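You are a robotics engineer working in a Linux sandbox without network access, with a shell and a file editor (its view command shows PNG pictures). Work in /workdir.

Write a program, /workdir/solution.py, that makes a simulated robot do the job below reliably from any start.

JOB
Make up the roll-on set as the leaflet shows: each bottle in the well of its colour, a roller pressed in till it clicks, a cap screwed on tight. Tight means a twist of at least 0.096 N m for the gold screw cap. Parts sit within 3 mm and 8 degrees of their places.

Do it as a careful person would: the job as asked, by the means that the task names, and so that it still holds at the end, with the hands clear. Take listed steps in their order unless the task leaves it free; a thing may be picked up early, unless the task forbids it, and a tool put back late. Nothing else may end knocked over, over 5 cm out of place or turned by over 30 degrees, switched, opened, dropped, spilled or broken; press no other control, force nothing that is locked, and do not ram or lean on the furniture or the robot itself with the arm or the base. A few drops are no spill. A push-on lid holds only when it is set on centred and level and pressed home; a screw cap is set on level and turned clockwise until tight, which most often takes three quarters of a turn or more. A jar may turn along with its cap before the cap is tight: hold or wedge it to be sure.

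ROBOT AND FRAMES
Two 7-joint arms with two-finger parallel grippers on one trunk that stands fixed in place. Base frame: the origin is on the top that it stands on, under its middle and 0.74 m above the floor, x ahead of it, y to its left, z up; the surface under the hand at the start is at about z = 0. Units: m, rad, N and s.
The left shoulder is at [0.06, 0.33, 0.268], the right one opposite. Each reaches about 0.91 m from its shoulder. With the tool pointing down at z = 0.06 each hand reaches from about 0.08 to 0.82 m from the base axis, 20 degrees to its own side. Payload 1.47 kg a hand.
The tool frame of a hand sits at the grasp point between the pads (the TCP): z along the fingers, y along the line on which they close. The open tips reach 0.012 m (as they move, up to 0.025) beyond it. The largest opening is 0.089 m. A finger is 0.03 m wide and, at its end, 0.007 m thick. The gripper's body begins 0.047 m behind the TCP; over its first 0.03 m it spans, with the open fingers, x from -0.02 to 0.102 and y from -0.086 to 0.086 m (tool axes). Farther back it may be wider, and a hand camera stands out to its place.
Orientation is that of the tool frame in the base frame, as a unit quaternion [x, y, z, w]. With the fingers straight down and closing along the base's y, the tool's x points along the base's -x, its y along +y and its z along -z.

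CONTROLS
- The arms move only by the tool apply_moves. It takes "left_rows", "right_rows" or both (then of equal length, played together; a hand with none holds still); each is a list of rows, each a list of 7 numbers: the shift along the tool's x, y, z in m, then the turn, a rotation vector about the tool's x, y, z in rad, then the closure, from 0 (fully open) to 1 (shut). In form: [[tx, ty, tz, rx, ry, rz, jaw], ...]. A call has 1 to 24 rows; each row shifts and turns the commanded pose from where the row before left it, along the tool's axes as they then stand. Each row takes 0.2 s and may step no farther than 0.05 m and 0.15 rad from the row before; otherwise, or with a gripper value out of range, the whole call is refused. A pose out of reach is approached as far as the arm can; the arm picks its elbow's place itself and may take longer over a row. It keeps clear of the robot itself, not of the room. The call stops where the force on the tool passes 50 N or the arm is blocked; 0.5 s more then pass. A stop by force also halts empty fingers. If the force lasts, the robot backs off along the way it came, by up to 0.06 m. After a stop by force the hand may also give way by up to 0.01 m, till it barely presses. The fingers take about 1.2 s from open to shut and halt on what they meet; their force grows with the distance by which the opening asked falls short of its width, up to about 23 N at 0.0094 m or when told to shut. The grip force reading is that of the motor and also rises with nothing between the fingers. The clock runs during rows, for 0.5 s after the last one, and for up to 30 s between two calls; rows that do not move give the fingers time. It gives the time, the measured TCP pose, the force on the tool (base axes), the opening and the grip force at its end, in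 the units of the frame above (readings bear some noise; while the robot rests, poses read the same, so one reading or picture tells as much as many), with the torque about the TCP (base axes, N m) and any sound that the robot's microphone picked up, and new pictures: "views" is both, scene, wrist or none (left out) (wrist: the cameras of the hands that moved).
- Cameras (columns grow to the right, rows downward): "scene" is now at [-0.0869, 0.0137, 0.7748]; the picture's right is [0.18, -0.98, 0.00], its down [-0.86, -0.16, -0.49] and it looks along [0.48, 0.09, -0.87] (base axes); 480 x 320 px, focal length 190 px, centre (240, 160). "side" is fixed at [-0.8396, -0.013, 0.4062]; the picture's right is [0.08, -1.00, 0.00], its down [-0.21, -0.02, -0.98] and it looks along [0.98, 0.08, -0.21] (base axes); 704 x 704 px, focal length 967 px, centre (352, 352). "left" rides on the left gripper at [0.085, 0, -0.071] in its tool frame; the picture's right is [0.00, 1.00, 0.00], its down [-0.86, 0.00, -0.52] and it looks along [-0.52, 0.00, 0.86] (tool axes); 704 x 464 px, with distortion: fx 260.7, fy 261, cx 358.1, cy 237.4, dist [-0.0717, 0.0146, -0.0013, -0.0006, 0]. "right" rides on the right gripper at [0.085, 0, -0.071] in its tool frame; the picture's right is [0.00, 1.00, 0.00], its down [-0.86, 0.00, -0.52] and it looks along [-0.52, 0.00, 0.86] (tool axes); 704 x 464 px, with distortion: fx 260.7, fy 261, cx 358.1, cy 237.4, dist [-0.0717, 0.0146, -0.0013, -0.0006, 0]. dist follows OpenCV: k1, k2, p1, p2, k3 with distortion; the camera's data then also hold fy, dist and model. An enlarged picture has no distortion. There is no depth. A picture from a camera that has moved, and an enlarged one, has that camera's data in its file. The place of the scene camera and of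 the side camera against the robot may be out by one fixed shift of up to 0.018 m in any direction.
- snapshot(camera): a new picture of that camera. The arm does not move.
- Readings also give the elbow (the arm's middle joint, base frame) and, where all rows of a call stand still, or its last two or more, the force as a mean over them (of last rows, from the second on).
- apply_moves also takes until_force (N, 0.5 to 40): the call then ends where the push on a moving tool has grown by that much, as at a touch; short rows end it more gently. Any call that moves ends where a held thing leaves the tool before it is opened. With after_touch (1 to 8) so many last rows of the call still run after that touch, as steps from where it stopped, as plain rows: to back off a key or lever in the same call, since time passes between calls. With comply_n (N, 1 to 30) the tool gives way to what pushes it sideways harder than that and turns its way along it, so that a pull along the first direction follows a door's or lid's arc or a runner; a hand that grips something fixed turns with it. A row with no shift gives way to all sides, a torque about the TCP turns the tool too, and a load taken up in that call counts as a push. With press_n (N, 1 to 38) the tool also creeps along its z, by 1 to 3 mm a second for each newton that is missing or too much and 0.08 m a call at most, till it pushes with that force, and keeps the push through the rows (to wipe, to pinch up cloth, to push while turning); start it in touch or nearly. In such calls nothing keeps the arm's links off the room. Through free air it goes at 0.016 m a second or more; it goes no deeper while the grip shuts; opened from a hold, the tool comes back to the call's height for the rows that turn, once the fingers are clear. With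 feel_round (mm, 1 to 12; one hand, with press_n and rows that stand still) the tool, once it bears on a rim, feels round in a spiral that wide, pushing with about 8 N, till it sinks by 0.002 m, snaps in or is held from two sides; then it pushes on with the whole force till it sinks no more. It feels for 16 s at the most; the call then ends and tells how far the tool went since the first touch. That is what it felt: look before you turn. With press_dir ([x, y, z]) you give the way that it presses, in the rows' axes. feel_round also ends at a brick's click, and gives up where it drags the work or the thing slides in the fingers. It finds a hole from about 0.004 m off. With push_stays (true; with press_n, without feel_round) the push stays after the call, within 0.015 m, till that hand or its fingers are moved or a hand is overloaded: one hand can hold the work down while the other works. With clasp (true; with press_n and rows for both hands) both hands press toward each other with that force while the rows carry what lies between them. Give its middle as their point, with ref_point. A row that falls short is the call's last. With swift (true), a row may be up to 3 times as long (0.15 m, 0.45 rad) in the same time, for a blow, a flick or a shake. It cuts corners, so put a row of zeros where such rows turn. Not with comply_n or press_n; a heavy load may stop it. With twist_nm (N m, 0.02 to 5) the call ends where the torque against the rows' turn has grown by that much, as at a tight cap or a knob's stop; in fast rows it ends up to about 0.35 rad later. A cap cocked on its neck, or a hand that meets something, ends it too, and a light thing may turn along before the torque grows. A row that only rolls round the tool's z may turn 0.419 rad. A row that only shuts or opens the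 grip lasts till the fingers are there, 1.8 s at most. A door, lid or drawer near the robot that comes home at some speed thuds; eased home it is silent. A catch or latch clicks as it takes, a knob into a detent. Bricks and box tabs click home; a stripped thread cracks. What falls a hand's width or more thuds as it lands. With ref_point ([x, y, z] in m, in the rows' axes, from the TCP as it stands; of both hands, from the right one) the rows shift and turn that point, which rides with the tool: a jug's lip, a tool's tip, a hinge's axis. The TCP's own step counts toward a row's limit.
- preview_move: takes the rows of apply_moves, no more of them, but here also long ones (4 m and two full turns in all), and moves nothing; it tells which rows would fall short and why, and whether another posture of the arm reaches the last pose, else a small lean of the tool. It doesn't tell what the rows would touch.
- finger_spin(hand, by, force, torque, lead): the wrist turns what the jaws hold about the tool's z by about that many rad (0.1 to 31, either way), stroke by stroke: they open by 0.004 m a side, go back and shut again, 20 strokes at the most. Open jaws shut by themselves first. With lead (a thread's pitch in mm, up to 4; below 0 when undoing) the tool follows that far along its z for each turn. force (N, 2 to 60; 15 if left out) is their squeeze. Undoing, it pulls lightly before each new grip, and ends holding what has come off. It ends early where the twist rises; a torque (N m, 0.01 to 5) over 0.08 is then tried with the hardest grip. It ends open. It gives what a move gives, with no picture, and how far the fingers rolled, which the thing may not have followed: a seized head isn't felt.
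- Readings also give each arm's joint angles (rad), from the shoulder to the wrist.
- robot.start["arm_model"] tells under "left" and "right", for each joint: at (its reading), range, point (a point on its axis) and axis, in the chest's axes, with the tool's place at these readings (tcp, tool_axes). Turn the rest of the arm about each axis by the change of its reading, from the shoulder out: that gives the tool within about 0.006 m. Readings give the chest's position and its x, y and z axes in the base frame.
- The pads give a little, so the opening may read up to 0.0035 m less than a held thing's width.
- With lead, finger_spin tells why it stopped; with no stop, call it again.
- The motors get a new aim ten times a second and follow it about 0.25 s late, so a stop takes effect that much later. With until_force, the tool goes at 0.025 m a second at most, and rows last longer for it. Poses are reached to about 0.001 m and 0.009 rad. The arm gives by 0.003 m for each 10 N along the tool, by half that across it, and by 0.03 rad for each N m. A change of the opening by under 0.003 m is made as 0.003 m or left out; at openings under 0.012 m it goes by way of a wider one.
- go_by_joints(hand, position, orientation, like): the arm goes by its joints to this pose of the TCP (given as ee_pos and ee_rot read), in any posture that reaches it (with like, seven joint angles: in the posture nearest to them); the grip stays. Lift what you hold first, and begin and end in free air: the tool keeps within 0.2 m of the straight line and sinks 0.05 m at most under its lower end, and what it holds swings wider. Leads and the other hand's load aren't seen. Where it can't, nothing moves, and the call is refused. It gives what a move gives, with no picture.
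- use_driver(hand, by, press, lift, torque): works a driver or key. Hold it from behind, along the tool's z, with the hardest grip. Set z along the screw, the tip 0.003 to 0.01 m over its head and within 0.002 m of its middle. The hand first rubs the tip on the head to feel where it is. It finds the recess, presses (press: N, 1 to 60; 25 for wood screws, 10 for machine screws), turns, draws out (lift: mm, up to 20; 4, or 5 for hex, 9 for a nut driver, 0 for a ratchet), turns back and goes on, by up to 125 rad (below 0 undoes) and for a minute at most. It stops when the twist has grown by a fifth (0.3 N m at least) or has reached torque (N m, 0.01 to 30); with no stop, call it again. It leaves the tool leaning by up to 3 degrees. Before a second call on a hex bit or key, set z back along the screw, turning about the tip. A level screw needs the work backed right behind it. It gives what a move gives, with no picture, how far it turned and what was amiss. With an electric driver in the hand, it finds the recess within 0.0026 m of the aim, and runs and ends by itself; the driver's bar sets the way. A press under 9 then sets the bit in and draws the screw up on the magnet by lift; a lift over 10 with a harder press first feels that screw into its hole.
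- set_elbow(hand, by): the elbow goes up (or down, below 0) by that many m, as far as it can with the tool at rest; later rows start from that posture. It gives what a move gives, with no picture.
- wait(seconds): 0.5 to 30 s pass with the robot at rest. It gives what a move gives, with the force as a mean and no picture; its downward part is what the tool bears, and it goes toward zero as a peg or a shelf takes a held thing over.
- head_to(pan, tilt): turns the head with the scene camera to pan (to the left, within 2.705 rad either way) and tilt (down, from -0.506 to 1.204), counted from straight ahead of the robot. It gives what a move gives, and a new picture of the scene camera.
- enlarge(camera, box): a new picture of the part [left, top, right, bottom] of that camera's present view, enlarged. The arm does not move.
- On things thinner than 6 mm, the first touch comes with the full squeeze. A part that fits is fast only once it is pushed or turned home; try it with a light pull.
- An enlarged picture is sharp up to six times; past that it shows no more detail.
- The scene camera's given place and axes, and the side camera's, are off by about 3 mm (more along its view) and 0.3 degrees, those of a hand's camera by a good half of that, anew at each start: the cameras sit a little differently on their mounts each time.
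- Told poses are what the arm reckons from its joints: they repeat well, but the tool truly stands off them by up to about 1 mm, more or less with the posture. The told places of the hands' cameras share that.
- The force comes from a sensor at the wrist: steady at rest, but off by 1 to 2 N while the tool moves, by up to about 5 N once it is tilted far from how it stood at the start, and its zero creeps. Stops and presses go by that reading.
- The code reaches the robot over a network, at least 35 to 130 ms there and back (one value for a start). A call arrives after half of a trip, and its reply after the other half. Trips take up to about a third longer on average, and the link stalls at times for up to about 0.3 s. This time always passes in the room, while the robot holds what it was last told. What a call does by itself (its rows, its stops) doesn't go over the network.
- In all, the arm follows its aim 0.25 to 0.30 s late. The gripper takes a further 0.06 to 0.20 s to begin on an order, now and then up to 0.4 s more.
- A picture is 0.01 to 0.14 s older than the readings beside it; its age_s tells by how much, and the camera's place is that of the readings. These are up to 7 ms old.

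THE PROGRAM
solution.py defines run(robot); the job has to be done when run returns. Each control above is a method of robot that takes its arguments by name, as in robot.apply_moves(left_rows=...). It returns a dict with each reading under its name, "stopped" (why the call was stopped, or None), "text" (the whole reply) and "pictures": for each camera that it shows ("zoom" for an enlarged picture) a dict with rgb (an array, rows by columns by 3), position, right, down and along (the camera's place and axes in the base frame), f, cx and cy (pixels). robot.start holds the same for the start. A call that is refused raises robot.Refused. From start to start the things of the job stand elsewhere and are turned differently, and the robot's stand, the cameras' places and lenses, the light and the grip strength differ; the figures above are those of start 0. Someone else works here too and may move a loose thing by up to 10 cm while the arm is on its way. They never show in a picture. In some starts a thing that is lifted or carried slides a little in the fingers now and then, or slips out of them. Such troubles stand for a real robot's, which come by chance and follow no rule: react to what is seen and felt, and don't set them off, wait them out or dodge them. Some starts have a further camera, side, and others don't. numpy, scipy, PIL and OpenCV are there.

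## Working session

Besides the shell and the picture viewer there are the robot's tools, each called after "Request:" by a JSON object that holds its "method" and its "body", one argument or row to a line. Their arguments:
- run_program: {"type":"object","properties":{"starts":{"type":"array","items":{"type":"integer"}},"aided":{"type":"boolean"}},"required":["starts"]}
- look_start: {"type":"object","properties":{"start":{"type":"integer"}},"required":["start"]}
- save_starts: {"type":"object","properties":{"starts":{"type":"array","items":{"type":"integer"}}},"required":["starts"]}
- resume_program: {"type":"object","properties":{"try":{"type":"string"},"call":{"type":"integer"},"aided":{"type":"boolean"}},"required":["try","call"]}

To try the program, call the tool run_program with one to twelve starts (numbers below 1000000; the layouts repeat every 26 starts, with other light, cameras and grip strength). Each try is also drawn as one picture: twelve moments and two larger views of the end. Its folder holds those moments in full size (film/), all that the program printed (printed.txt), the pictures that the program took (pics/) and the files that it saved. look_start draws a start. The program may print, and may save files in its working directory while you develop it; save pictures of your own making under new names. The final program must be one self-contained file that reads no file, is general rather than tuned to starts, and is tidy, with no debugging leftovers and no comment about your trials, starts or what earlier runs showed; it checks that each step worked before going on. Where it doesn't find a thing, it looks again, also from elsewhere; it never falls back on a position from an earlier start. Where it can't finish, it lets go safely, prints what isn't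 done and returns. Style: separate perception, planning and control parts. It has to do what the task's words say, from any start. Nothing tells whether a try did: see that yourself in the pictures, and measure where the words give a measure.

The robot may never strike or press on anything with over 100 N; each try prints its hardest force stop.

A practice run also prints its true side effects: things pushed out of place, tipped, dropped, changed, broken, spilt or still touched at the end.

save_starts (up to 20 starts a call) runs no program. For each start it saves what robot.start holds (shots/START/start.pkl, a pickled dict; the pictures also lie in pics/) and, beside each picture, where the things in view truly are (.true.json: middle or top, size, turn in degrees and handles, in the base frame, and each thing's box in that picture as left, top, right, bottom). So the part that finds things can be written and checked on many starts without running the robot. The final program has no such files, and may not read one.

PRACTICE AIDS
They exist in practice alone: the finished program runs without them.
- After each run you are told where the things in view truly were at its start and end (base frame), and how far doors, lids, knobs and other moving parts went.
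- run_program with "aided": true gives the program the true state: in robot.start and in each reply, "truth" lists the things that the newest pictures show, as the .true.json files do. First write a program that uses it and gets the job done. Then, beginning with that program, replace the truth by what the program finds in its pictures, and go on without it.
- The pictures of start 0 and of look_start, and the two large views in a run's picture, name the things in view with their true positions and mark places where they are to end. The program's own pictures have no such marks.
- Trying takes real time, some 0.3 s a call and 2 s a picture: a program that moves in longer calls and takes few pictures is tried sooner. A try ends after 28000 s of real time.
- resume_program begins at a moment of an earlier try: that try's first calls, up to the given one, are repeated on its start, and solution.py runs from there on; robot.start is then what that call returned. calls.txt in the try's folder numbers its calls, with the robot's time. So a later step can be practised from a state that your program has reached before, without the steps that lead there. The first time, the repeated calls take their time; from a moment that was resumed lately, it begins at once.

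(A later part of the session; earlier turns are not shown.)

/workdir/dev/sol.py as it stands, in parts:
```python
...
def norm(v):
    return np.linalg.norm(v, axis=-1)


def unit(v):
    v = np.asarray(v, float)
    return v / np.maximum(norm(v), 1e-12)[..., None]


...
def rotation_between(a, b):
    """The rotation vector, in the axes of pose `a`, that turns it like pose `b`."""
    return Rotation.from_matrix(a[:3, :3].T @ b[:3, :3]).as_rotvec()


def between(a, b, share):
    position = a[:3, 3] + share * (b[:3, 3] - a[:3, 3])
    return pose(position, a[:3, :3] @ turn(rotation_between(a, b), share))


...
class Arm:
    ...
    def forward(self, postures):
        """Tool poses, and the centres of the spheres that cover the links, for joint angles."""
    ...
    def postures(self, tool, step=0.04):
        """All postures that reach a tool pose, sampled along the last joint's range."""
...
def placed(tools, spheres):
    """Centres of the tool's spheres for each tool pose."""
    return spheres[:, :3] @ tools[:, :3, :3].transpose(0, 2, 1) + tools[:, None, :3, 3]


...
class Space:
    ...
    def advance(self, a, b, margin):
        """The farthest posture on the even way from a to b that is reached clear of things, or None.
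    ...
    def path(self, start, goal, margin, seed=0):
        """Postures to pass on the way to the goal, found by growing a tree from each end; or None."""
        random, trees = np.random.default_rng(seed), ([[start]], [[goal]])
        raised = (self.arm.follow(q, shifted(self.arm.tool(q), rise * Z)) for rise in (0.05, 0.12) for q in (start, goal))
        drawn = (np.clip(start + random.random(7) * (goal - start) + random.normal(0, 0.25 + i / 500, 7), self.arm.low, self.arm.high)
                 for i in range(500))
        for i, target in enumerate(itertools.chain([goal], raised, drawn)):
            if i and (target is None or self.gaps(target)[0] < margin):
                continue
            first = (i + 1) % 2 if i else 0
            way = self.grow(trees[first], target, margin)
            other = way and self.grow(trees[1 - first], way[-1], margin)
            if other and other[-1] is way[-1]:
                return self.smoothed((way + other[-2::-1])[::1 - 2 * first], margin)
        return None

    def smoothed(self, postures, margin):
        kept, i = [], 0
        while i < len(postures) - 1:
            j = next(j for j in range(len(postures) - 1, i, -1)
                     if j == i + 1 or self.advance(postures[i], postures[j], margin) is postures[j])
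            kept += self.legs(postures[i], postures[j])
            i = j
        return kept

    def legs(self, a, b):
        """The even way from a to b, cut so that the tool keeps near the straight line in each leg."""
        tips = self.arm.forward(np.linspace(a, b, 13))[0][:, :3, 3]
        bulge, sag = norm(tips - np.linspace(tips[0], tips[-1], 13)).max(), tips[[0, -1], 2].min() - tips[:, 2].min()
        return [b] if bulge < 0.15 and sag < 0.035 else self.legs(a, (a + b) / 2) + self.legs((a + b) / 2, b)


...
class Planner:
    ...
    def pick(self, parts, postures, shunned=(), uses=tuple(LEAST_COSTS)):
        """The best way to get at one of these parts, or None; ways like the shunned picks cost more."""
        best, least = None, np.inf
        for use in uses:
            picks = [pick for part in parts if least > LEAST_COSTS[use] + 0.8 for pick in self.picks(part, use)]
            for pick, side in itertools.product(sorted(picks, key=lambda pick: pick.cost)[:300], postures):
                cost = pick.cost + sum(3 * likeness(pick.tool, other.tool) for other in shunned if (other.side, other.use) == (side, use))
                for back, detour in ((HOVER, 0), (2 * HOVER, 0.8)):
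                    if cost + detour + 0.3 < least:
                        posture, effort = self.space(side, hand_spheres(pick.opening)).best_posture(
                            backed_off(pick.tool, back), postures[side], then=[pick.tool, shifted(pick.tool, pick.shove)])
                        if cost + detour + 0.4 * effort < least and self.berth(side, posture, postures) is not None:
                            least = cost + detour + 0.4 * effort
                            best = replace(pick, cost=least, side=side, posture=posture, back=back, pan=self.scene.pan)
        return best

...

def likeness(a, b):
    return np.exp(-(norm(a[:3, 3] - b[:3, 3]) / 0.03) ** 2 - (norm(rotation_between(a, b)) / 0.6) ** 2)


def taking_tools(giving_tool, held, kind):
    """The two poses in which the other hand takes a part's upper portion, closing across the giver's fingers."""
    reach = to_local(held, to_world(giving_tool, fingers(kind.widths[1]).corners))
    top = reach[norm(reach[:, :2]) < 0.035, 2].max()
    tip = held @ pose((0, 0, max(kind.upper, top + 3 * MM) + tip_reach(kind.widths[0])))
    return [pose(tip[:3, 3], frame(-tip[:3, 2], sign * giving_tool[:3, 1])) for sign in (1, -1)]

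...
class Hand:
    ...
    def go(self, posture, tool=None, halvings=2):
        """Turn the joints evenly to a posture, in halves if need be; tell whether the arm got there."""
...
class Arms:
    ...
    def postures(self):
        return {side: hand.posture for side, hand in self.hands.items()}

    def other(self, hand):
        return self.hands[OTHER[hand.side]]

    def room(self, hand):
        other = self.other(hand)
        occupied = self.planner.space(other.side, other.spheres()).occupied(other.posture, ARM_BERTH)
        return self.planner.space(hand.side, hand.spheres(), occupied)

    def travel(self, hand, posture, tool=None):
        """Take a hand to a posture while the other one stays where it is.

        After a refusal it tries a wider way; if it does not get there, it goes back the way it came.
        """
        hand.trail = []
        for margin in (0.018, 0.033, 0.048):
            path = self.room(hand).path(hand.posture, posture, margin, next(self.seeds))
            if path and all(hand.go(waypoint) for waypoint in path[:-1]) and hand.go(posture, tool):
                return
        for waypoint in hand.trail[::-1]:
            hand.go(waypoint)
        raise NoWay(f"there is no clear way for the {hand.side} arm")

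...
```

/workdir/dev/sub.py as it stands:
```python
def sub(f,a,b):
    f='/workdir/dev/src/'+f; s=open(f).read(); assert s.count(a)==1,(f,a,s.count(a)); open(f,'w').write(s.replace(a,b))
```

```bash
cd /workdir/dev; cp -r src src_ctx10a; cat sub.py; python3 - <<'E'
from sub import sub
sub('src/40_arm.py','''        """Postures to pass on the way to the goal, found by growing a tree from each end; or None."""''','''        """Postures to pass from the start to the goal, found by growing a tree from each end; or None."""''')
sub('src/40_arm.py','''        kept, i = [], 0
        while i < len(postures) - 1:
            j = next(j for j in range(len(postures) - 1, i, -1)
                     if j == i + 1 or self.advance(postures[i], postures[j], margin) is postures[j])
            kept += self.legs(postures[i], postures[j])
            i = j
        return kept

    def legs(self, a, b):
        """The even way from a to b, cut so that the tool keeps near the straight line in each leg."""
        tips = self.arm.forward(np.linspace(a, b, 13))[0][:, :3, 3]
        bulge, sag = norm(tips - np.linspace(tips[0], tips[-1], 13)).max(), tips[[0, -1], 2].min() - tips[:, 2].min()
        return [b] if bulge < 0.15 and sag < 0.035 else self.legs(a, (a + b) / 2) + self.legs((a + b) / 2, b)
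''','''        kept = [0]
        while kept[-1] < len(postures) - 1:
            i = kept[-1]
            kept.append(next(j for j in range(len(postures) - 1, i, -1)
                             if j == i + 1 or self.advance(postures[i], postures[j], margin) is postures[j]))
        return [postures[i] for i in kept]

    def legs(self, a, b, loaded):
        """The even way from a to b, cut into legs that the robot takes as they are planned.

        An empty hand has to keep near the straight way. A loaded one is led along it, so the two must nearly agree.
        """
        tools = self.arm.forward(np.linspace(a, b, 13))[0]
        straight = np.array([between(tools[0], tools[-1], share) for share in np.linspace(0, 1, len(tools))])
        if loaded:
            short = np.abs(b - a).max() < 1 and norm(placed(tools, self.spheres) - placed(straight, self.spheres)).max() < 0.01
        else:
            tips = tools[:, :3, 3]
            short = norm(tips - straight[:, :3, 3]).max() < 0.15 and tips[[0, -1], 2].min() - tips[:, 2].min() < 0.035
        return [b] if short else self.legs(a, (a + b) / 2, loaded) + self.legs((a + b) / 2, b, loaded)
''')
sub('src/60_control.py','''            path = self.room(hand).path(hand.posture, posture, margin, next(self.seeds))
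            if path and all(hand.go(waypoint) for waypoint in path[:-1]) and hand.go(posture, tool):
                return
''','''            room = self.room(hand)
            path = room.path(hand.posture, posture, margin, next(self.seeds)) or []
            stops = [stop for a, b in zip(path, path[1:]) for stop in room.legs(a, b, hand.load is not None)]
            if stops and all(hand.go(stop) for stop in stops[:-1]) and hand.go(posture, tool):
                return
''')
sub('src/60_control.py','''        for waypoint in hand.trail[::-1]:
            hand.go(waypoint)
''','''        for stop in hand.trail[::-1]:
            hand.go(stop)
''')
sub('src/50_plan.py','''                cost = pick.cost + sum(3 * likeness(pick.tool, other.tool) for other in shunned if (other.side, other.use) == (side, use))
''','''                cost = pick.cost + sum(drawback(pick, side, earlier) for earlier in shunned)
''')
sub('src/50_plan.py','''def likeness(a, b):
    return np.exp(-(norm(a[:3, 3] - b[:3, 3]) / 0.03) ** 2 - (norm(rotation_between(a, b)) / 0.6) ** 2)
''','''def likeness(a, b):
    return np.exp(-(norm(a[:3, 3] - b[:3, 3]) / 0.03) ** 2 - (norm(rotation_between(a, b)) / 0.6) ** 2)


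def drawback(pick, side, earlier):
    """The cost of a pick that is like an earlier one, or that shoves a part back the way it came."""
    repeating = likeness(pick.tool, earlier.tool) if (earlier.side, earlier.use) == (side, pick.use) else 0
    undoing = max(-unit(pick.shove) @ unit(earlier.shove), 0) if norm(pick.part.centre - earlier.part.centre) < 0.1 else 0
    return 3 * repeating + 2 * undoing
''')
E
./build.sh log.py 2>/dev/null; grep -n "\.path(\|\.legs(" *.py src/*.py | grep -v "^sol.py" | head; ./ev.sh 047_start89 200 | grep -n "pick\|SETBACK" | sed -n 1,60p
```

```text
def sub(f,a,b):
    f='/workdir/dev/src/'+f; s=open(f).read(); assert s.count(a)==1,(f,a,s.count(a)); open(f,'w').write(s.replace(a,b))
e8.py:9:            if q[1]>-0.9 and sp.gaps(q)[0]>0.03 and sp.advance(q0,q,0.025) is q and len(sp.legs(q0,q))==1: break
g1.py:23:        path=S.path(h.posture,q)
t26.py:15:        p1=P.space(side,None,P.space(o).occupied(post[o],ARM_BERTH)).path(post[side],give,0.018)
t26.py:16:        p2=P.space(o,None,P.space(side).occupied(give,ARM_BERTH)).path(post[o],take,0.018)
t26.py:17:        p3=P.space(side,None,P.space(o).occupied(at,ARM_BERTH)).path(back,post[side],0.018)
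t5.py:16:        path=g is not None and S.path(q,g)
src/40_arm.py:263:            kept += self.legs(postures[i], postures[j])
src/40_arm.py:271:        return [b] if bulge < 0.15 and sag < 0.035 else self.legs(a, (a + b) / 2) + self.legs((a + b) / 2, b)
src/60_control.py:200:            path = self.room(hand).path(hand.posture, posture, margin, next(self.seeds))
3:#57 t21 r103  pick red bottle left fit [0.325 0.022 0.042] tilt 0 flat 1 cost 0.2 open 40 pitch 0 lean 0 back 0.08 
5:#74 t57 r155  pick green bottle left fit [ 0.189 -0.035  0.042] tilt 0 flat 1 cost 0.3 open 40 pitch 0 lean 0 back 0.08 
7:#91 t82 r200  pick blue bottle right pass [0.19  0.168 0.014] tilt 90 flat 1 cost 1.8 open 40 pitch 90 lean 0 back 0.08 
9:#122 t149 r306  pick purple bottle left shift [0.523 0.161 0.033] tilt 59 flat 0 cost 5.7 open 40 pitch 60 lean 38 back 0.08 
12:#148 t192 r359  pick purple bottle left pass [0.262 0.269 0.014] tilt 90 flat 1 cost 2.2 open 40 pitch 90 lean 0 back 0.08 
15:#182 t254 r453  pick pale roller left fit [0.446 0.297 0.024] tilt 0 flat 1 cost 0.4 open 26 pitch 0 lean 0 back 0.08 
17:#203 t289 r502  pick pale roller left pass [ 0.137 -0.103  0.018] tilt 100 flat 1 cost 1.6 open 27 pitch 90 lean 10 back 0.08 
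21:#238 t342 r588  pick pale roller left pass [0.354 0.238 0.018] tilt 100 flat 1 cost 1.8 open 27 pitch 90 lean 18 back 0.08 
25:#273 t400 r686  pick pale roller right push [0.42  0.09  0.009] tilt 100 flat 1 cost 9.7 open 0 pitch 100 lean 0 back 0.08 [-0.025 -0.025  0.   ]
27:#293 t435 r744  pick pale roller left push [0.399 0.067 0.009] tilt 100 flat 1 cost 9.7 open 0 pitch 100 lean 0 back 0.08 [0.018 0.018 0.   ]
29:#314 t482 r811  pick pale roller left push [0.413 0.082 0.009] tilt 100 flat 1 cost 9.6 open 0 pitch 100 lean 0 back 0.08 [-0.018 -0.018  0.   ]
31:#335 t528 r877  pick pale roller left push [0.399 0.067 0.009] tilt 100 flat 1 cost 9.9 open 0 pitch 100 lean 0 back 0.08 [-0.018 -0.018  0.   ]
33:#355 t571 r931  pick pale roller right push [0.385 0.052 0.009] tilt 100 flat 1 cost 9.5 open 0 pitch 99 lean 20 back 0.08 [-0.018 -0.018  0.   ]
35:#374 t610 r987  pick pale roller right push [0.37  0.042 0.009] tilt 100 flat 1 cost 9.8 open 0 pitch 100 lean 0 back 0.08 [-0.025 -0.025  0.   ]
37:#392 t650 r1039  pick pale roller left push [0.35  0.02  0.009] tilt 100 flat 1 cost 9.5 open 0 pitch 100 lean 0 back 0.08 [0.018 0.018 0.   ]
39:#412 t694 r1107  pick pale roller right push [0.365 0.035 0.009] tilt 100 flat 1 cost 9.7 open 0 pitch 100 lean 0 back 0.08 [0.021 0.021 0.   ]
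41:#431 t730 r1167  pick pale roller left push [0.383 0.053 0.009] tilt 100 flat 1 cost 9.5 open 0 pitch 98 lean 20 back 0.08 [-0.018 -0.018  0.   ]
43:#451 t772 r1232  pick pale roller right push [0.368 0.044 0.009] tilt 100 flat 1 cost 10.0 open 0 pitch 94 lean 20 back 0.08 [0.018 0.018 0.   ]
46:#486 t820 r1315  pick pale roller left shift [ 0.35  -0.02   0.009] tilt 101 flat 1 cost 5.2 open 30 pitch 105 lean 4 back 0.08 
49:#511 t866 r1383  pick pale roller left pass [0.264 0.271 0.009] tilt 100 flat 1 cost 2.2 open 27 pitch 90 lean 10 back 0.08 
54:#550 t928 r1489  pick gold cap left pass [0.657 0.461 0.013] tilt 90 flat 1 cost 1.4 open 38 pitch 90 lean 0 back 0.08 
57:#585 t1042 r1661  pick gold cap left pass [0.57  0.344 0.022] tilt 90 flat 1 cost 1.4 open 38 pitch 90 lean 0 back 0.08 
62:#622 t1152 r1839  pick gold cap right pass [ 0.104 -0.047  0.022] tilt 90 flat 1 cost 3.0 open 38 pitch 90 lean 15 back 0.08 
68:#666 t1280 r2012  pick gold cap right shift [ 0.066 -0.117  0.018] tilt 68 flat 0 cost 4.8 open 38 pitch 60 lean 9 back 0.08 
72:#696 t1332 r2076  pick gold cap left pass [0.263 0.269 0.013] tilt 90 flat 1 cost 2.4 open 38 pitch 90 lean 0 back 0.08 Traceback (most recent call last):
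  File "<stdin>", line 2, in <module>
  File "/workdir/dev/sub.py", line 2, in sub
    f='/workdir/dev/src/'+f; s=open(f).read(); assert s.count(a)==1,(f,a,s.count(a)); open(f,'w').write(s.replace(a,b))
                               ~~~~^^^
FileNotFoundError: [Errno 2] No such file or directory: '/workdir/dev/src/src/40_arm.py'
```

```bash
cd /workdir/dev; python3 - <<'E'
from sub import sub
sub('40_arm.py','''        """Postures to pass on the way to the goal, found by growing a tree from each end; or None."""''','''        """Postures to pass from the start to the goal, found by growing a tree from each end; or None."""''')
sub('40_arm.py','''        kept, i = [], 0
        while i < len(postures) - 1:
            j = next(j for j in range(len(postures) - 1, i, -1)
                     if j == i + 1 or self.advance(postures[i], postures[j], margin) is postures[j])
            kept += self.legs(postures[i], postures[j])
            i = j
        return kept

    def legs(self, a, b):
        """The even way from a to b, cut so that the tool keeps near the straight line in each leg."""
        tips = self.arm.forward(np.linspace(a, b, 13))[0][:, :3, 3]
        bulge, sag = norm(tips - np.linspace(tips[0], tips[-1], 13)).max(), tips[[0, -1], 2].min() - tips[:, 2].min()
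        return [b] if bulge < 0.15 and sag < 0.035 else self.legs(a, (a + b) / 2) + self.legs((a + b) / 2, b)
''','''        kept = [0]
        while kept[-1] < len(postures) - 1:
            i = kept[-1]
            kept.append(next(j for j in range(len(postures) - 1, i, -1)
                             if j == i + 1 or self.advance(postures[i], postures[j], margin) is postures[j]))
        return [postures[i] for i in kept]

    def legs(self, a, b, loaded):
        """The even way from a to b, cut into legs that the robot takes as they are planned.

        An empty hand has to keep near the straight way. A loaded one is led along it, so the two must nearly agree.
        """
        tools = self.arm.forward(np.linspace(a, b, 13))[0]
        straight = np.array([between(tools[0], tools[-1], share) for share in np.linspace(0, 1, len(tools))])
        if loaded:
            short = np.abs(b - a).max() < 1 and norm(placed(tools, self.spheres) - placed(straight, self.spheres)).max() < 0.01
        else:
            tips = tools[:, :3, 3]
            short = norm(tips - straight[:, :3, 3]).max() < 0.15 and tips[[0, -1], 2].min() - tips[:, 2].min() < 0.035
        return [b] if short else self.legs(a, (a + b) / 2, loaded) + self.legs((a + b) / 2, b, loaded)
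''')
sub('60_control.py','''            path = self.room(hand).path(hand.posture, posture, margin, next(self.seeds))
            if path and all(hand.go(waypoint) for waypoint in path[:-1]) and hand.go(posture, tool):
                return
''','''            room = self.room(hand)
            path = room.path(hand.posture, posture, margin, next(self.seeds)) or []
            stops = [stop for a, b in zip(path, path[1:]) for stop in room.legs(a, b, hand.load is not None)]
            if stops and all(hand.go(stop) for stop in stops[:-1]) and hand.go(posture, tool):
                return
''')
sub('60_control.py','''        for waypoint in hand.trail[::-1]:
            hand.go(waypoint)
''','''        for stop in hand.trail[::-1]:
            hand.go(stop)
''')
sub('50_plan.py','''                cost = pick.cost + sum(3 * likeness(pick.tool, other.tool) for other in shunned if (other.side, other.use) == (side, use))
''','''                cost = pick.cost + sum(drawback(pick, side, earlier) for earlier in shunned)
''')
sub('50_plan.py','''def likeness(a, b):
    return np.exp(-(norm(a[:3, 3] - b[:3, 3]) / 0.03) ** 2 - (norm(rotation_between(a, b)) / 0.6) ** 2)
''','''def likeness(a, b):
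    return np.exp(-(norm(a[:3, 3] - b[:3, 3]) / 0.03) ** 2 - (norm(rotation_between(a, b)) / 0.6) ** 2)


def drawback(pick, side, earlier):
    """The cost of a pick that is like an earlier one, or that shoves a part back the way it came."""
    repeating = likeness(pick.tool, earlier.tool) if (earlier.side, earlier.use) == (side, pick.use) else 0
    undoing = max(-unit(pick.shove) @ unit(earlier.shove), 0) if norm(pick.part.centre - earlier.part.centre) < 0.1 else 0
    return 3 * repeating + 2 * undoing
''')
E
cd /workdir; dev/build.sh dev/log.py dev/full.py; python3 -c "
import solution"; ls runs/047_start89 | head -50
```

```text
calls.txt
ckpt_122.pkl
ckpt_182.pkl
ckpt_203.pkl
ckpt_238.pkl
ckpt_273.pkl
ckpt_486.pkl
ckpt_550.pkl
ckpt_57.pkl
ckpt_585.pkl
ckpt_622.pkl
ckpt_666.pkl
ckpt_74.pkl
ckpt_91.pkl
events.txt
film
film.png
held.pkl
pics
printed.txt
solution.py
trace.txt
```

Request:
{"method": "run_program", "body": {
  "starts": [75,89,119,124,125,105,106,108,110,111,112,113],
  "aided": true
}}

```text
start 75: the program ran to its end; ended at 1030 s after 515 calls; force stops 0; side effects: none; picture: runs/051_start75/film.png
truly, at the start (base frame, m): purple roll-on bottle middle [0.496, 0.211, 0.042], turned -62.0 degrees; blue roll-on bottle middle [0.322, 0.314, 0.014], turned -148.0 degrees; green roll-on bottle middle [0.198, -0.182, 0.014], turned 20.0 degrees; red roll-on bottle middle [0.394, 0.008, 0.014], turned 144.0 degrees; roller ball insert middle [0.351, -0.011, 0.008], turned 1.0 degrees; roller ball insert middle [0.563, 0.465, 0.009], turned -148.0 degrees; roller ball insert middle [0.198, -0.02, 0.018], turned 90.0 degrees; roller ball insert middle [0.1, 0.026, 0.008], turned 174.0 degrees; gold screw cap middle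 [0.649, 0.252, 0.013], turned 110.0 degrees; gold screw cap middle [0.575, 0.365, 0.022], turned -23.0 degrees; gold screw cap middle [0.194, -0.084, 0.022], turned -56.0 degrees; gold screw cap middle [0.103, -0.059, 0.022], turned -157.0 degrees; roll-on set leaflet middle [0.513, -0.069, 0.133], turned -130.0 degrees; marble oil stand middle [0.339, 0.134, 0.024], turned -135.0 degrees; roll-on board middle [0.339, 0.134, 0.011], turned -135.0 degrees
truly, at the end (base frame, m): purple roll-on bottle middle [0.407, 0.202, 0.052], turned -47.0 degrees; blue roll-on bottle middle [0.362, 0.157, 0.052], turned -47.0 degrees; green roll-on bottle middle [0.317, 0.112, 0.052], turned 43.0 degrees; red roll-on bottle middle [0.272, 0.066, 0.052], turned 43.0 degrees; roller ball insert middle [0.272, 0.066, 0.088], turned -171.0 degrees; roller ball insert middle [0.362, 0.157, 0.088], turned 14.0 degrees; roller ball insert middle [0.317, 0.112, 0.088], turned -125.0 degrees; roller ball insert middle [0.407, 0.202, 0.088], turned 151.0 degrees; gold screw cap middle [0.362, 0.157, 0.09], turned -75.0 degrees; gold screw cap middle [0.317, 0.112, 0.09], turned -137.0 degrees; gold screw cap middle [0.272, 0.066, 0.09], turned 44.0 degrees; gold screw cap middle [0.407, 0.202, 0.09], turned 43.0 degrees; roll-on set leaflet middle [0.513, -0.069, 0.133], turned -130.0 degrees; marble oil stand middle [0.34, 0.134, 0.024], turned -135.0 degrees; roll-on board middle [0.339, 0.134, 0.011], turned -135.0 degrees
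The set is made up.
refusals 1
real 1695 s

start 89: the program ran to its end; ended at 1003 s after 573 calls; force stops 0; side effects: none; picture: runs/051_start89/film.png
truly, at the start (base frame, m): purple roll-on bottle middle [0.523, 0.161, 0.033], turned 72.0 degrees; blue roll-on bottle middle [0.19, 0.166, 0.014], turned 76.0 degrees; green roll-on bottle middle [0.19, -0.035, 0.042], turned 128.0 degrees; red roll-on bottle middle [0.325, 0.021, 0.042], turned -19.0 degrees; roller ball insert middle [0.445, 0.297, 0.024], turned -135.0 degrees; roller ball insert middle [0.354, 0.238, 0.017], turned 63.0 degrees; roller ball insert middle [0.42, 0.09, 0.008], turned 166.0 degrees; roller ball insert middle [0.139, -0.104, 0.017], turned 120.0 degrees; gold screw cap middle [0.657, 0.462, 0.013], turned 64.0 degrees; gold screw cap middle [0.57, 0.344, 0.022], turned 82.0 degrees; gold screw cap middle [0.066, -0.118, 0.018], turned -135.0 degrees; gold screw cap middle [0.105, -0.048, 0.022], turned -157.0 degrees; roll-on set leaflet middle [0.51, -0.018, 0.133], turned -132.0 degrees; marble oil stand middle [0.339, 0.134, 0.024], turned -135.0 degrees; roll-on board middle [0.339, 0.134, 0.011], turned -135.0 degrees
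truly, at the end (base frame, m): purple roll-on bottle middle [0.407, 0.202, 0.052], turned -137.0 degrees; blue roll-on bottle middle [0.362, 0.157, 0.052], turned 133.0 degrees; green roll-on bottle middle [0.317, 0.112, 0.052], turned -137.0 degrees; red roll-on bottle middle [0.272, 0.067, 0.052], turned 43.0 degrees; roller ball insert middle [0.272, 0.067, 0.088], turned 86.0 degrees; roller ball insert middle [0.362, 0.157, 0.088], turned -114.0 degrees; roller ball insert middle [0.407, 0.202, 0.088], turned 87.0 degrees; roller ball insert middle [0.317, 0.112, 0.088], turned -125.0 degrees; gold screw cap middle [0.317, 0.112, 0.09], turned 173.0 degrees; gold screw cap middle [0.272, 0.067, 0.09], turned 41.0 degrees; gold screw cap middle [0.407, 0.202, 0.09], turned -137.0 degrees; gold screw cap middle [0.362, 0.157, 0.09], turned 44.0 degrees; roll-on set leaflet middle [0.52, -0.027, 0.133], turned -132.0 degrees; marble oil stand middle [0.34, 0.134, 0.024], turned -135.0 degrees; roll-on board middle [0.34, 0.134, 0.011], turned -135.0 degrees
#141 Setback: the right hand missed the purple bottle
The set is made up.
refusals 1
real 1612 s

start 119: the program ran to its end; ended at 1240 s after 682 calls; force stops 0; side effects: none; picture: runs/051_start119/film.png
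truly, at the start (base frame, m): purple roll-on bottle middle [0.414, -0.02, 0.03], turned -55.0 degrees; blue roll-on bottle middle [0.393, 0.308, 0.014], turned -36.0 degrees; green roll-on bottle middle [0.131, 0.011, 0.014], turned -4.0 degrees; red roll-on bottle middle [0.292, -0.137, 0.033], turned 45.0 degrees; roller ball insert middle [0.523, 0.169, 0.018], turned 101.0 degrees; roller ball insert middle [0.612, 0.24, 0.018], turned 106.0 degrees; roller ball insert middle [0.341, -0.064, 0.008], turned -44.0 degrees; roller ball insert middle [0.196, 0.044, 0.008], turned 63.0 degrees; gold screw cap middle [0.57, 0.198, 0.022], turned -135.0 degrees; gold screw cap middle [0.54, 0.387, 0.013], turned 148.0 degrees; gold screw cap middle [0.129, -0.143, 0.022], turned -19.0 degrees; gold screw cap middle [0.055, -0.201, 0.016], turned -134.0 degrees; roll-on set leaflet middle [0.518, -0.071, 0.133], turned -138.0 degrees; marble oil stand middle [0.339, 0.064, 0.024], turned -135.0 degrees; roll-on board middle [0.339, 0.064, 0.011], turned -135.0 degrees
truly, at the end (base frame, m): purple roll-on bottle middle [0.407, 0.131, 0.052], turned 43.0 degrees; blue roll-on bottle middle [0.362, 0.086, 0.052], turned -137.0 degrees; green roll-on bottle middle [0.317, 0.041, 0.052], turned 133.0 degrees; red roll-on bottle middle [0.272, -0.004, 0.052], turned 133.0 degrees; roller ball insert middle [0.317, 0.041, 0.088], turned 26.0 degrees; roller ball insert middle [0.272, -0.004, 0.088], turned 26.0 degrees; roller ball insert middle [0.407, 0.131, 0.088], turned -18.0 degrees; gold screw cap middle [0.272, -0.004, 0.09], turned 48.0 degrees; gold screw cap middle [0.362, 0.086, 0.09], turned 44.0 degrees; gold screw cap middle [0.317, 0.041, 0.09],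 turned 44.0 degrees; gold screw cap middle [0.407, 0.131, 0.09], turned -47.0 degrees; marble oil stand middle [0.34, 0.064, 0.024], turned -135.0 degrees; roll-on set leaflet middle [0.518, -0.072, 0.133], turned -138.0 degrees; roll-on board middle [0.34, 0.064, 0.011], turned -135.0 degrees
The set is made up.
refusals 0
real 2009 s

start 124: the program ran to its end; ended at 1344 s after 706 calls; force stops 0; side effects: none; picture: runs/051_start124/film.png
truly, at the start (base frame, m): purple roll-on bottle middle [0.293, -0.117, 0.033], turned 43.0 degrees; blue roll-on bottle middle [0.482, 0.262, 0.042], turned -133.0 degrees; green roll-on bottle middle [0.122, -0.187, 0.042], turned 34.0 degrees; red roll-on bottle middle [0.294, -0.167, 0.014], turned 55.0 degrees; roller ball insert middle [0.452, 0.029, 0.008], turned -9.0 degrees; roller ball insert middle [0.285, 0.152, 0.009], turned 22.0 degrees; roller ball insert middle [0.141, -0.078, 0.024], turned -135.0 degrees; roller ball insert middle [0.076, -0.027, 0.009], turned -23.0 degrees; gold screw cap middle [0.251, 0.267, 0.013], turned -37.0 degrees; gold screw cap middle [0.522, 0.391, 0.013], turned -117.0 degrees; gold screw cap middle [0.061, -0.196, 0.022], turned 8.0 degrees; gold screw cap middle [0.107, -0.253, 0.022], turned 134.0 degrees; marble oil stand middle [0.304, 0.028, 0.024], turned -135.0 degrees; roll-on board middle [0.304, 0.028, 0.011], turned -135.0 degrees; roll-on set leaflet middle [0.541, -0.086, 0.133], turned -141.0 degrees
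truly, at the end (base frame, m): purple roll-on bottle middle [0.372, 0.096, 0.052], turned 133.0 degrees; blue roll-on bottle middle [0.327, 0.051, 0.052], turned -137.0 degrees; green roll-on bottle middle [0.282, 0.006, 0.052], turned -47.0 degrees; red roll-on bottle middle [0.236, -0.04, 0.052], turned -47.0 degrees; roller ball insert middle [0.236, -0.04, 0.088], turned 54.0 degrees; roller ball insert middle [0.372, 0.096, 0.088], turned -122.0 degrees; roller ball insert middle [0.327, 0.051, 0.088], turned 40.0 degrees; gold screw cap middle [0.282, 0.006, 0.09], turned -162.0 degrees; gold screw cap middle [0.236, -0.04, 0.09], turned 175.0 degrees; gold screw cap middle [0.327, 0.051, 0.09], turned 44.0 degrees; gold screw cap middle [0.372, 0.096, 0.09], turned -137.0 degrees; roll-on set leaflet middle [0.541, -0.086, 0.133], turned -141.0 degrees; marble oil stand middle [0.304, 0.028, 0.024], turned -135.0 degrees; roll-on board middle [0.304, 0.028, 0.011], turned -135.0 degrees
The set is made up.
refusals 18
real 2278 s

start 125: the program ran to its end; ended at 1280 s after 696 calls; force stops 0; side effects: none; picture: runs/051_start125/film.png
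truly, at the start (base frame, m): purple roll-on bottle middle [0.53, 0.168, 0.014], turned -107.0 degrees; blue roll-on bottle middle [0.552, 0.29, 0.042], turned -155.0 degrees; green roll-on bottle middle [0.098, 0.076, 0.014], turned -130.0 degrees; red roll-on bottle middle [0.254, -0.026, 0.042], turned -134.0 degrees; roller ball insert middle [0.4, 0.009, 0.009], turned 152.0 degrees; roller ball insert middle [0.472, 0.401, 0.009], turned 179.0 degrees; roller ball insert middle [0.318, -0.013, 0.009], turned -104.0 degrees; roller ball insert middle [0.164, -0.135, 0.017], turned 147.0 degrees; gold screw cap middle [0.4, 0.431, 0.013], turned 140.0 degrees; gold screw cap middle [0.645, 0.362, 0.013], turned 46.0 degrees; gold screw cap middle [0.085, -0.071, 0.025], turned -135.0 degrees; gold screw cap middle [0.106, -0.106, 0.022], turned -47.0 degrees; roll-on set leaflet middle [0.472, -0.067, 0.133], turned -135.0 degrees; marble oil stand middle [0.339, 0.134, 0.024], turned -135.0 degrees; roll-on board middle [0.339, 0.134, 0.011], turned -135.0 degrees
truly, at the end (base frame, m): purple roll-on bottle middle [0.408, 0.202, 0.052], turned 133.0 degrees; blue roll-on bottle middle [0.362, 0.157, 0.052], turned -137.0 degrees; green roll-on bottle middle [0.317, 0.112, 0.052], turned -47.0 degrees; red roll-on bottle middle [0.272, 0.067, 0.052], turned -137.0 degrees; roller ball insert middle [0.408, 0.202, 0.088], turned -13.0 degrees; roller ball insert middle [0.317, 0.112, 0.088], turned 118.0 degrees; roller ball insert middle [0.362, 0.157, 0.088], turned -59.0 degrees; roller ball insert middle [0.272, 0.067, 0.088], turned 54.0 degrees; gold screw cap middle [0.317, 0.112, 0.09], turned -115.0 degrees; gold screw cap middle [0.408, 0.202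, 0.09], turned 35.0 degrees; gold screw cap middle [0.272, 0.067, 0.09], turned -115.0 degrees; gold screw cap middle [0.362, 0.157, 0.09], turned -131.0 degrees; roll-on set leaflet middle [0.472, -0.067, 0.133], turned -135.0 degrees; marble oil stand middle [0.34, 0.134, 0.024], turned -135.0 degrees; roll-on board middle [0.34, 0.134, 0.011], turned -135.0 degrees
#79 Setback: the right hand missed the green bottle
#446 Setback: the pale roller left the left hand
The set is made up.
refusals 0
real 1921 s

start 105: the program ran to its end; ended at 1256 s after 705 calls; force stops 0; side effects: none; picture: runs/051_start105/film.png
truly, at the start (base frame, m): purple roll-on bottle middle [0.502, 0.24, 0.042], turned -123.0 degrees; blue roll-on bottle middle [0.513, 0.301, 0.042], turned 129.0 degrees; green roll-on bottle middle [0.222, -0.079, 0.042], turned -36.0 degrees; red roll-on bottle middle [0.233, -0.007, 0.042], turned 20.0 degrees; roller ball insert middle [0.448, 0.26, 0.017], turned -25.0 degrees; roller ball insert middle [0.558, 0.397, 0.017], turned -53.0 degrees; roller ball insert middle [0.29, -0.015, 0.017], turned -78.0 degrees; roller ball insert middle [0.11, -0.215, 0.009], turned -56.0 degrees; gold screw cap middle [0.411, 0.432, 0.013], turned 102.0 degrees; gold screw cap middle [0.442, 0.447, 0.013], turned 177.0 degrees; gold screw cap middle [0.104, -0.075, 0.022], turned 168.0 degrees; gold screw cap middle [0.166, -0.033, 0.022], turned -163.0 degrees; roll-on set leaflet middle [0.466, -0.033, 0.133], turned -136.0 degrees; marble oil stand middle [0.339, 0.134, 0.024], turned -135.0 degrees; roll-on board middle [0.339, 0.134, 0.011], turned -135.0 degrees
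truly, at the end (base frame, m): purple roll-on bottle middle [0.408, 0.202, 0.052], turned -137.0 degrees; blue roll-on bottle middle [0.362, 0.157, 0.052], turned -47.0 degrees; green roll-on bottle middle [0.317, 0.112, 0.052], turned 43.0 degrees; red roll-on bottle middle [0.272, 0.066, 0.052], turned 133.0 degrees; roller ball insert middle [0.408, 0.202, 0.088], turned -59.0 degrees; roller ball insert middle [0.272, 0.066, 0.088], turned -90.0 degrees; roller ball insert middle [0.317, 0.112, 0.088], turned -126.0 degrees; roller ball insert middle [0.362, 0.157, 0.088], turned 16.0 degrees; gold screw cap middle [0.272, 0.066, 0.09], turned -172.0 degrees; gold screw cap middle [0.317, 0.112, 0.09], turned -119.0 degrees; gold screw cap middle [0.362, 0.157, 0.09], turned -136.0 degrees; gold screw cap middle [0.408, 0.202, 0.09], turned -163.0 degrees; roll-on set leaflet middle [0.466, -0.033, 0.133], turned -136.0 degrees; marble oil stand middle [0.34, 0.134, 0.024], turned -135.0 degrees; roll-on board middle [0.34, 0.134, 0.011], turned -135.0 degrees
#261 Setback: the right hand missed the pale roller
The set is made up.
refusals 3
real 1938 s

start 106: the program ran to its end; ended at 1220 s after 708 calls; force stops 0; side effects: none; picture: runs/051_start106/film.png
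truly, at the start (base frame, m): purple roll-on bottle middle [0.373, 0.076, 0.042], turned 48.0 degrees; blue roll-on bottle middle [0.562, 0.387, 0.042], turned 25.0 degrees; green roll-on bottle middle [0.113, 0.078, 0.014], turned -73.0 degrees; red roll-on bottle middle [0.409, 0.103, 0.042], turned 43.0 degrees; roller ball insert middle [0.483, 0.115, 0.009], turned 114.0 degrees; roller ball insert middle [0.53, 0.349, 0.017], turned 108.0 degrees; roller ball insert middle [0.324, -0.012, 0.008], turned 68.0 degrees; roller ball insert middle [0.162, -0.142, 0.018], turned -176.0 degrees; gold screw cap middle [0.351, 0.323, 0.013], turned 12.0 degrees; gold screw cap middle [0.291, 0.292, 0.013], turned -30.0 degrees; gold screw cap middle [0.015, -0.156, 0.013], turned 35.0 degrees; gold screw cap middle [0.284, -0.155, 0.013], turned -39.0 degrees; roll-on set leaflet middle [0.494, -0.081, 0.133], turned -132.0 degrees; marble oil stand middle [0.339, 0.134, 0.024], turned -135.0 degrees; roll-on board middle [0.339, 0.134, 0.011], turned -135.0 degrees
truly, at the end (base frame, m): purple roll-on bottle middle [0.408, 0.202, 0.052], turned 133.0 degrees; blue roll-on bottle middle [0.362, 0.157, 0.052], turned -137.0 degrees; green roll-on bottle middle [0.317, 0.112, 0.052], turned 43.0 degrees; red roll-on bottle middle [0.272, 0.066, 0.052], turned 133.0 degrees; roller ball insert middle [0.408, 0.202, 0.088], turned -149.0 degrees; roller ball insert middle [0.362, 0.157, 0.088], turned 147.0 degrees; roller ball insert middle [0.272, 0.066, 0.088], turned -129.0 degrees; gold screw cap middle [0.272, 0.066, 0.09], turned -24.0 degrees; gold screw cap middle [0.317, 0.112, 0.09], turned 98.0 degrees; gold screw cap middle [0.408, 0.202, 0.09],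 turned -107.0 degrees; gold screw cap middle [0.362, 0.157, 0.09], turned -87.0 degrees; roll-on set leaflet middle [0.494, -0.081, 0.133], turned -132.0 degrees; marble oil stand middle [0.34, 0.134, 0.024], turned -135.0 degrees; roll-on board middle [0.34, 0.134, 0.011], turned -135.0 degrees
#61 Setback: the red bottle left the left hand
#322 Setback: the pale roller left the right hand
The set is made up.
refusals 0
real 1898 s

start 108: the program ran to its end; ended at 946 s after 520 calls; force stops 0; side effects: none; picture: runs/051_start108/film.png
truly, at the start (base frame, m): purple roll-on bottle middle [0.505, 0.158, 0.033], turned -158.0 degrees; blue roll-on bottle middle [0.646, 0.266, 0.014], turned -17.0 degrees; green roll-on bottle middle [0.177, -0.099, 0.042], turned -77.0 degrees; red roll-on bottle middle [0.221, -0.049, 0.042], turned 114.0 degrees; roller ball insert middle [0.48, 0.262, 0.018], turned -108.0 degrees; roller ball insert middle [0.269, 0.196, 0.012], turned 130.0 degrees; roller ball insert middle [0.391, 0.047, 0.008], turned -32.0 degrees; roller ball insert middle [0.093, -0.169, 0.009], turned -39.0 degrees; gold screw cap middle [0.573, 0.504, 0.013], turned -107.0 degrees; gold screw cap middle [0.387, 0.406, 0.013], turned 157.0 degrees; gold screw cap middle [0.091, -0.044, 0.022], turned -50.0 degrees; gold screw cap middle [0.169, 0.14, 0.013], turned 9.0 degrees; roll-on set leaflet middle [0.478, -0.081, 0.133], turned -140.0 degrees; marble oil stand middle [0.339, 0.134, 0.024], turned -135.0 degrees; roll-on board middle [0.339, 0.134, 0.011], turned -135.0 degrees
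truly, at the end (base frame, m): purple roll-on bottle middle [0.408, 0.202, 0.052], turned 43.0 degrees; blue roll-on bottle middle [0.362, 0.157, 0.052], turned -137.0 degrees; green roll-on bottle middle [0.317, 0.112, 0.052], turned -47.0 degrees; red roll-on bottle middle [0.272, 0.066, 0.052], turned 133.0 degrees; roller ball insert middle [0.272, 0.066, 0.088], turned -123.0 degrees; roller ball insert middle [0.317, 0.112, 0.088], turned 120.0 degrees; roller ball insert middle [0.362, 0.157, 0.088], turned 99.0 degrees; roller ball insert middle [0.408, 0.202, 0.088], turned 111.0 degrees; gold screw cap middle [0.272, 0.066, 0.09], turned 0.0 degrees; gold screw cap middle [0.317, 0.112, 0.09], turned -138.0 degrees; gold screw cap middle [0.408, 0.202, 0.09], turned -132.0 degrees; gold screw cap middle [0.362, 0.157, 0.09], turned -9.0 degrees; roll-on set leaflet middle [0.478, -0.081, 0.133], turned -140.0 degrees; marble oil stand middle [0.34, 0.134, 0.024], turned -135.0 degrees; roll-on board middle [0.34, 0.134, 0.011], turned -135.0 degrees
#196 Setback: the left hand missed the pale roller
The set is made up.
refusals 0
real 1502 s

start 110: the program ran to its end; ended at 883 s after 458 calls; force stops 0; side effects: none; picture: runs/051_start110/film.png
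truly, at the start (base frame, m): purple roll-on bottle middle [0.557, 0.177, 0.014], turned -104.0 degrees; blue roll-on bottle middle [0.617, 0.215, 0.014], turned -145.0 degrees; green roll-on bottle middle [0.148, -0.059, 0.042], turned -74.0 degrees; red roll-on bottle middle [0.416, 0.035, 0.014], turned 60.0 degrees; roller ball insert middle [0.445, 0.297, 0.024], turned -135.0 degrees; roller ball insert middle [0.611, 0.345, 0.018], turned -41.0 degrees; roller ball insert middle [0.213, 0.021, 0.018], turned 161.0 degrees; roller ball insert middle [0.083, -0.184, 0.009], turned 48.0 degrees; gold screw cap middle [0.513, 0.291, 0.022], turned 41.0 degrees; gold screw cap middle [0.556, 0.311, 0.022], turned 95.0 degrees; gold screw cap middle [0.085, -0.071, 0.025], turned -135.0 degrees; gold screw cap middle [0.134, -0.12, 0.025], turned -135.0 degrees; roll-on set leaflet middle [0.517, -0.047, 0.133], turned -135.0 degrees; marble oil stand middle [0.339, 0.134, 0.024], turned -135.0 degrees; roll-on board middle [0.339, 0.134, 0.011], turned -135.0 degrees
truly, at the end (base frame, m): purple roll-on bottle middle [0.408, 0.202, 0.052], turned 133.0 degrees; blue roll-on bottle middle [0.362, 0.157, 0.052], turned -47.0 degrees; green roll-on bottle middle [0.317, 0.112, 0.052], turned 43.0 degrees; red roll-on bottle middle [0.272, 0.066, 0.052], turned 43.0 degrees; roller ball insert middle [0.272, 0.066, 0.088], turned -175.0 degrees; roller ball insert middle [0.317, 0.112, 0.088], turned -125.0 degrees; roller ball insert middle [0.362, 0.157, 0.088], turned 32.0 degrees; roller ball insert middle [0.408, 0.202, 0.088], turned 156.0 degrees; gold screw cap middle [0.362, 0.157, 0.09], turned -139.0 degrees; gold screw cap middle [0.317, 0.112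, 0.09], turned -131.0 degrees; gold screw cap middle [0.408, 0.202, 0.09], turned -178.0 degrees; gold screw cap middle [0.272, 0.066, 0.09], turned -103.0 degrees; roll-on set leaflet middle [0.517, -0.047, 0.133], turned -135.0 degrees; marble oil stand middle [0.34, 0.134, 0.024], turned -135.0 degrees; roll-on board middle [0.34, 0.134, 0.011], turned -135.0 degrees
The set is made up.
refusals 0
real 1528 s

start 111: the program ran to its end; ended at 994 s after 573 calls; force stops 0; side effects: none; picture: runs/051_start111/film.png
truly, at the start (base frame, m): purple roll-on bottle middle [0.451, 0.076, 0.014], turned -84.0 degrees; blue roll-on bottle middle [0.435, 0.399, 0.014], turned 30.0 degrees; green roll-on bottle middle [0.079, 0.067, 0.014], turned -97.0 degrees; red roll-on bottle middle [0.263, -0.045, 0.042], turned -162.0 degrees; roller ball insert middle [0.353, 0.009, 0.008], turned -111.0 degrees; roller ball insert middle [0.498, 0.431, 0.008], turned 165.0 degrees; roller ball insert middle [0.459, 0.17, 0.018], turned 154.0 degrees; roller ball insert middle [0.161, -0.059, 0.018], turned -132.0 degrees; gold screw cap middle [0.597, 0.458, 0.013], turned -9.0 degrees; gold screw cap middle [0.541, 0.356, 0.022], turned 77.0 degrees; gold screw cap middle [0.118, -0.075, 0.022], turned -177.0 degrees; gold screw cap middle [0.14, -0.132, 0.022], turned 48.0 degrees; roll-on set leaflet middle [0.53, -0.035, 0.133], turned -132.0 degrees; marble oil stand middle [0.339, 0.134, 0.024], turned -135.0 degrees; roll-on board middle [0.339, 0.134, 0.011], turned -135.0 degrees
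truly, at the end (base frame, m): purple roll-on bottle middle [0.408, 0.202, 0.052], turned 43.0 degrees; blue roll-on bottle middle [0.362, 0.157, 0.052], turned 133.0 degrees; green roll-on bottle middle [0.317, 0.112, 0.052], turned -137.0 degrees; red roll-on bottle middle [0.272, 0.067, 0.052], turned -137.0 degrees; roller ball insert middle [0.317, 0.112, 0.088], turned 28.0 degrees; roller ball insert middle [0.362, 0.157, 0.088], turned 7.0 degrees; roller ball insert middle [0.272, 0.067, 0.088], turned -92.0 degrees; roller ball insert middle [0.408, 0.202, 0.088], turned 56.0 degrees; gold screw cap middle [0.317, 0.112, 0.09], turned 83.0 degrees; gold screw cap middle [0.272, 0.067, 0.09], turned 42.0 degrees; gold screw cap middle [0.408, 0.202, 0.09], turned 48.0 degrees; gold screw cap middle [0.362, 0.157, 0.09], turned -137.0 degrees; marble oil stand middle [0.34, 0.134, 0.024], turned -135.0 degrees; roll-on board middle [0.34, 0.134, 0.011], turned -135.0 degrees; roll-on set leaflet middle [0.53, -0.035, 0.133], turned -132.0 degrees
#82 Setback: the left hand missed the green bottle
The set is made up.
refusals 0
real 1630 s

start 112: the program ran to its end; ended at 960 s after 539 calls; force stops 0; side effects: none; picture: runs/051_start112/film.png
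truly, at the start (base frame, m): purple roll-on bottle middle [0.48, 0.182, 0.042], turned -27.0 degrees; blue roll-on bottle middle [0.591, 0.136, 0.014], turned 30.0 degrees; green roll-on bottle middle [0.181, 0.076, 0.014], turned -55.0 degrees; red roll-on bottle middle [0.418, -0.035, 0.014], turned -63.0 degrees; roller ball insert middle [0.373, -0.063, 0.008], turned 87.0 degrees; roller ball insert middle [0.561, 0.247, 0.017], turned -102.0 degrees; roller ball insert middle [0.274, -0.128, 0.008], turned -57.0 degrees; roller ball insert middle [0.231, 0.11, 0.008], turned 143.0 degrees; gold screw cap middle [0.692, 0.358, 0.013], turned 33.0 degrees; gold screw cap middle [0.517, 0.298, 0.022], turned 100.0 degrees; gold screw cap middle [0.164, 0.014, 0.018], turned 128.0 degrees; gold screw cap middle [0.197, -0.146, 0.022], turned -33.0 degrees; roll-on set leaflet middle [0.56, -0.077, 0.133], turned -135.0 degrees; marble oil stand middle [0.339, 0.064, 0.024], turned -135.0 degrees; roll-on board middle [0.339, 0.064, 0.011], turned -135.0 degrees
truly, at the end (base frame, m): purple roll-on bottle middle [0.408, 0.131, 0.052], turned -47.0 degrees; blue roll-on bottle middle [0.362, 0.086, 0.052], turned -47.0 degrees; green roll-on bottle middle [0.317, 0.041, 0.052], turned -137.0 degrees; red roll-on bottle middle [0.272, -0.004, 0.052], turned -137.0 degrees; roller ball insert middle [0.272, -0.004, 0.088], turned 147.0 degrees; roller ball insert middle [0.317, 0.041, 0.088], turned -114.0 degrees; roller ball insert middle [0.408, 0.131, 0.088], turned -27.0 degrees; roller ball insert middle [0.362, 0.086, 0.088], turned 31.0 degrees; gold screw cap middle [0.362, 0.086, 0.09], turned 62.0 degrees; gold screw cap middle [0.317, 0.041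, 0.09], turned 52.0 degrees; gold screw cap middle [0.408, 0.131, 0.09], turned 22.0 degrees; gold screw cap middle [0.272, -0.004, 0.09], turned -139.0 degrees; marble oil stand middle [0.34, 0.064, 0.024], turned -135.0 degrees; roll-on board middle [0.34, 0.064, 0.011], turned -135.0 degrees; roll-on set leaflet middle [0.56, -0.077, 0.133], turned -135.0 degrees
The set is made up.
refusals 9
real 1539 s

start 113: the program ran to its end; ended at 1334 s after 764 calls; force stops 0; side effects: none; picture: runs/051_start113/film.png
truly, at the start (base frame, m): purple roll-on bottle middle [0.575, 0.176, 0.014], turned 59.0 degrees; blue roll-on bottle middle [0.633, 0.255, 0.014], turned -133.0 degrees; green roll-on bottle middle [0.09, -0.207, 0.014], turned 116.0 degrees; red roll-on bottle middle [0.392, 0.083, 0.042], turned -39.0 degrees; roller ball insert middle [0.459, 0.25, 0.017], turned -64.0 degrees; roller ball insert middle [0.542, 0.4, 0.018], turned -136.0 degrees; roller ball insert middle [0.225, 0.016, 0.017], turned -14.0 degrees; roller ball insert middle [0.201, 0.094, 0.018], turned -77.0 degrees; gold screw cap middle [0.592, 0.238, 0.013], turned 26.0 degrees; gold screw cap middle [0.57, 0.36, 0.022], turned -14.0 degrees; gold screw cap middle [0.163, -0.05, 0.022], turned 139.0 degrees; gold screw cap middle [0.1, -0.029, 0.022], turned -44.0 degrees; roll-on set leaflet middle [0.525, -0.048, 0.133], turned -137.0 degrees; marble oil stand middle [0.339, 0.134, 0.024], turned -135.0 degrees; roll-on board middle [0.339, 0.134, 0.011], turned -135.0 degrees
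truly, at the end (base frame, m): purple roll-on bottle middle [0.408, 0.202, 0.052], turned -47.0 degrees; blue roll-on bottle middle [0.362, 0.157, 0.052], turned -47.0 degrees; green roll-on bottle middle [0.317, 0.112, 0.052], turned -47.0 degrees; red roll-on bottle middle [0.272, 0.067, 0.052], turned 43.0 degrees; roller ball insert middle [0.408, 0.202, 0.088], turned -150.0 degrees; roller ball insert middle [0.272, 0.067, 0.088], turned 46.0 degrees; roller ball insert middle [0.362, 0.157, 0.088], turned -125.0 degrees; roller ball insert middle [0.317, 0.112, 0.088], turned 59.0 degrees; gold screw cap middle [0.317, 0.112, 0.09], turned 165.0 degrees; gold screw cap middle [0.272, 0.067, 0.09], turned 44.0 degrees; gold screw cap middle [0.362, 0.157, 0.09], turned -140.0 degrees; gold screw cap middle [0.408, 0.202, 0.09], turned 33.0 degrees; marble oil stand middle [0.34, 0.134, 0.024], turned -135.0 degrees; roll-on set leaflet middle [0.525, -0.048, 0.133], turned -137.0 degrees; roll-on board middle [0.34, 0.134, 0.011], turned -135.0 degrees
#58 Setback: the red bottle left the left hand
#218 Setback: the left hand missed the blue bottle
The set is made up.
refusals 0
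real 2089 s
```

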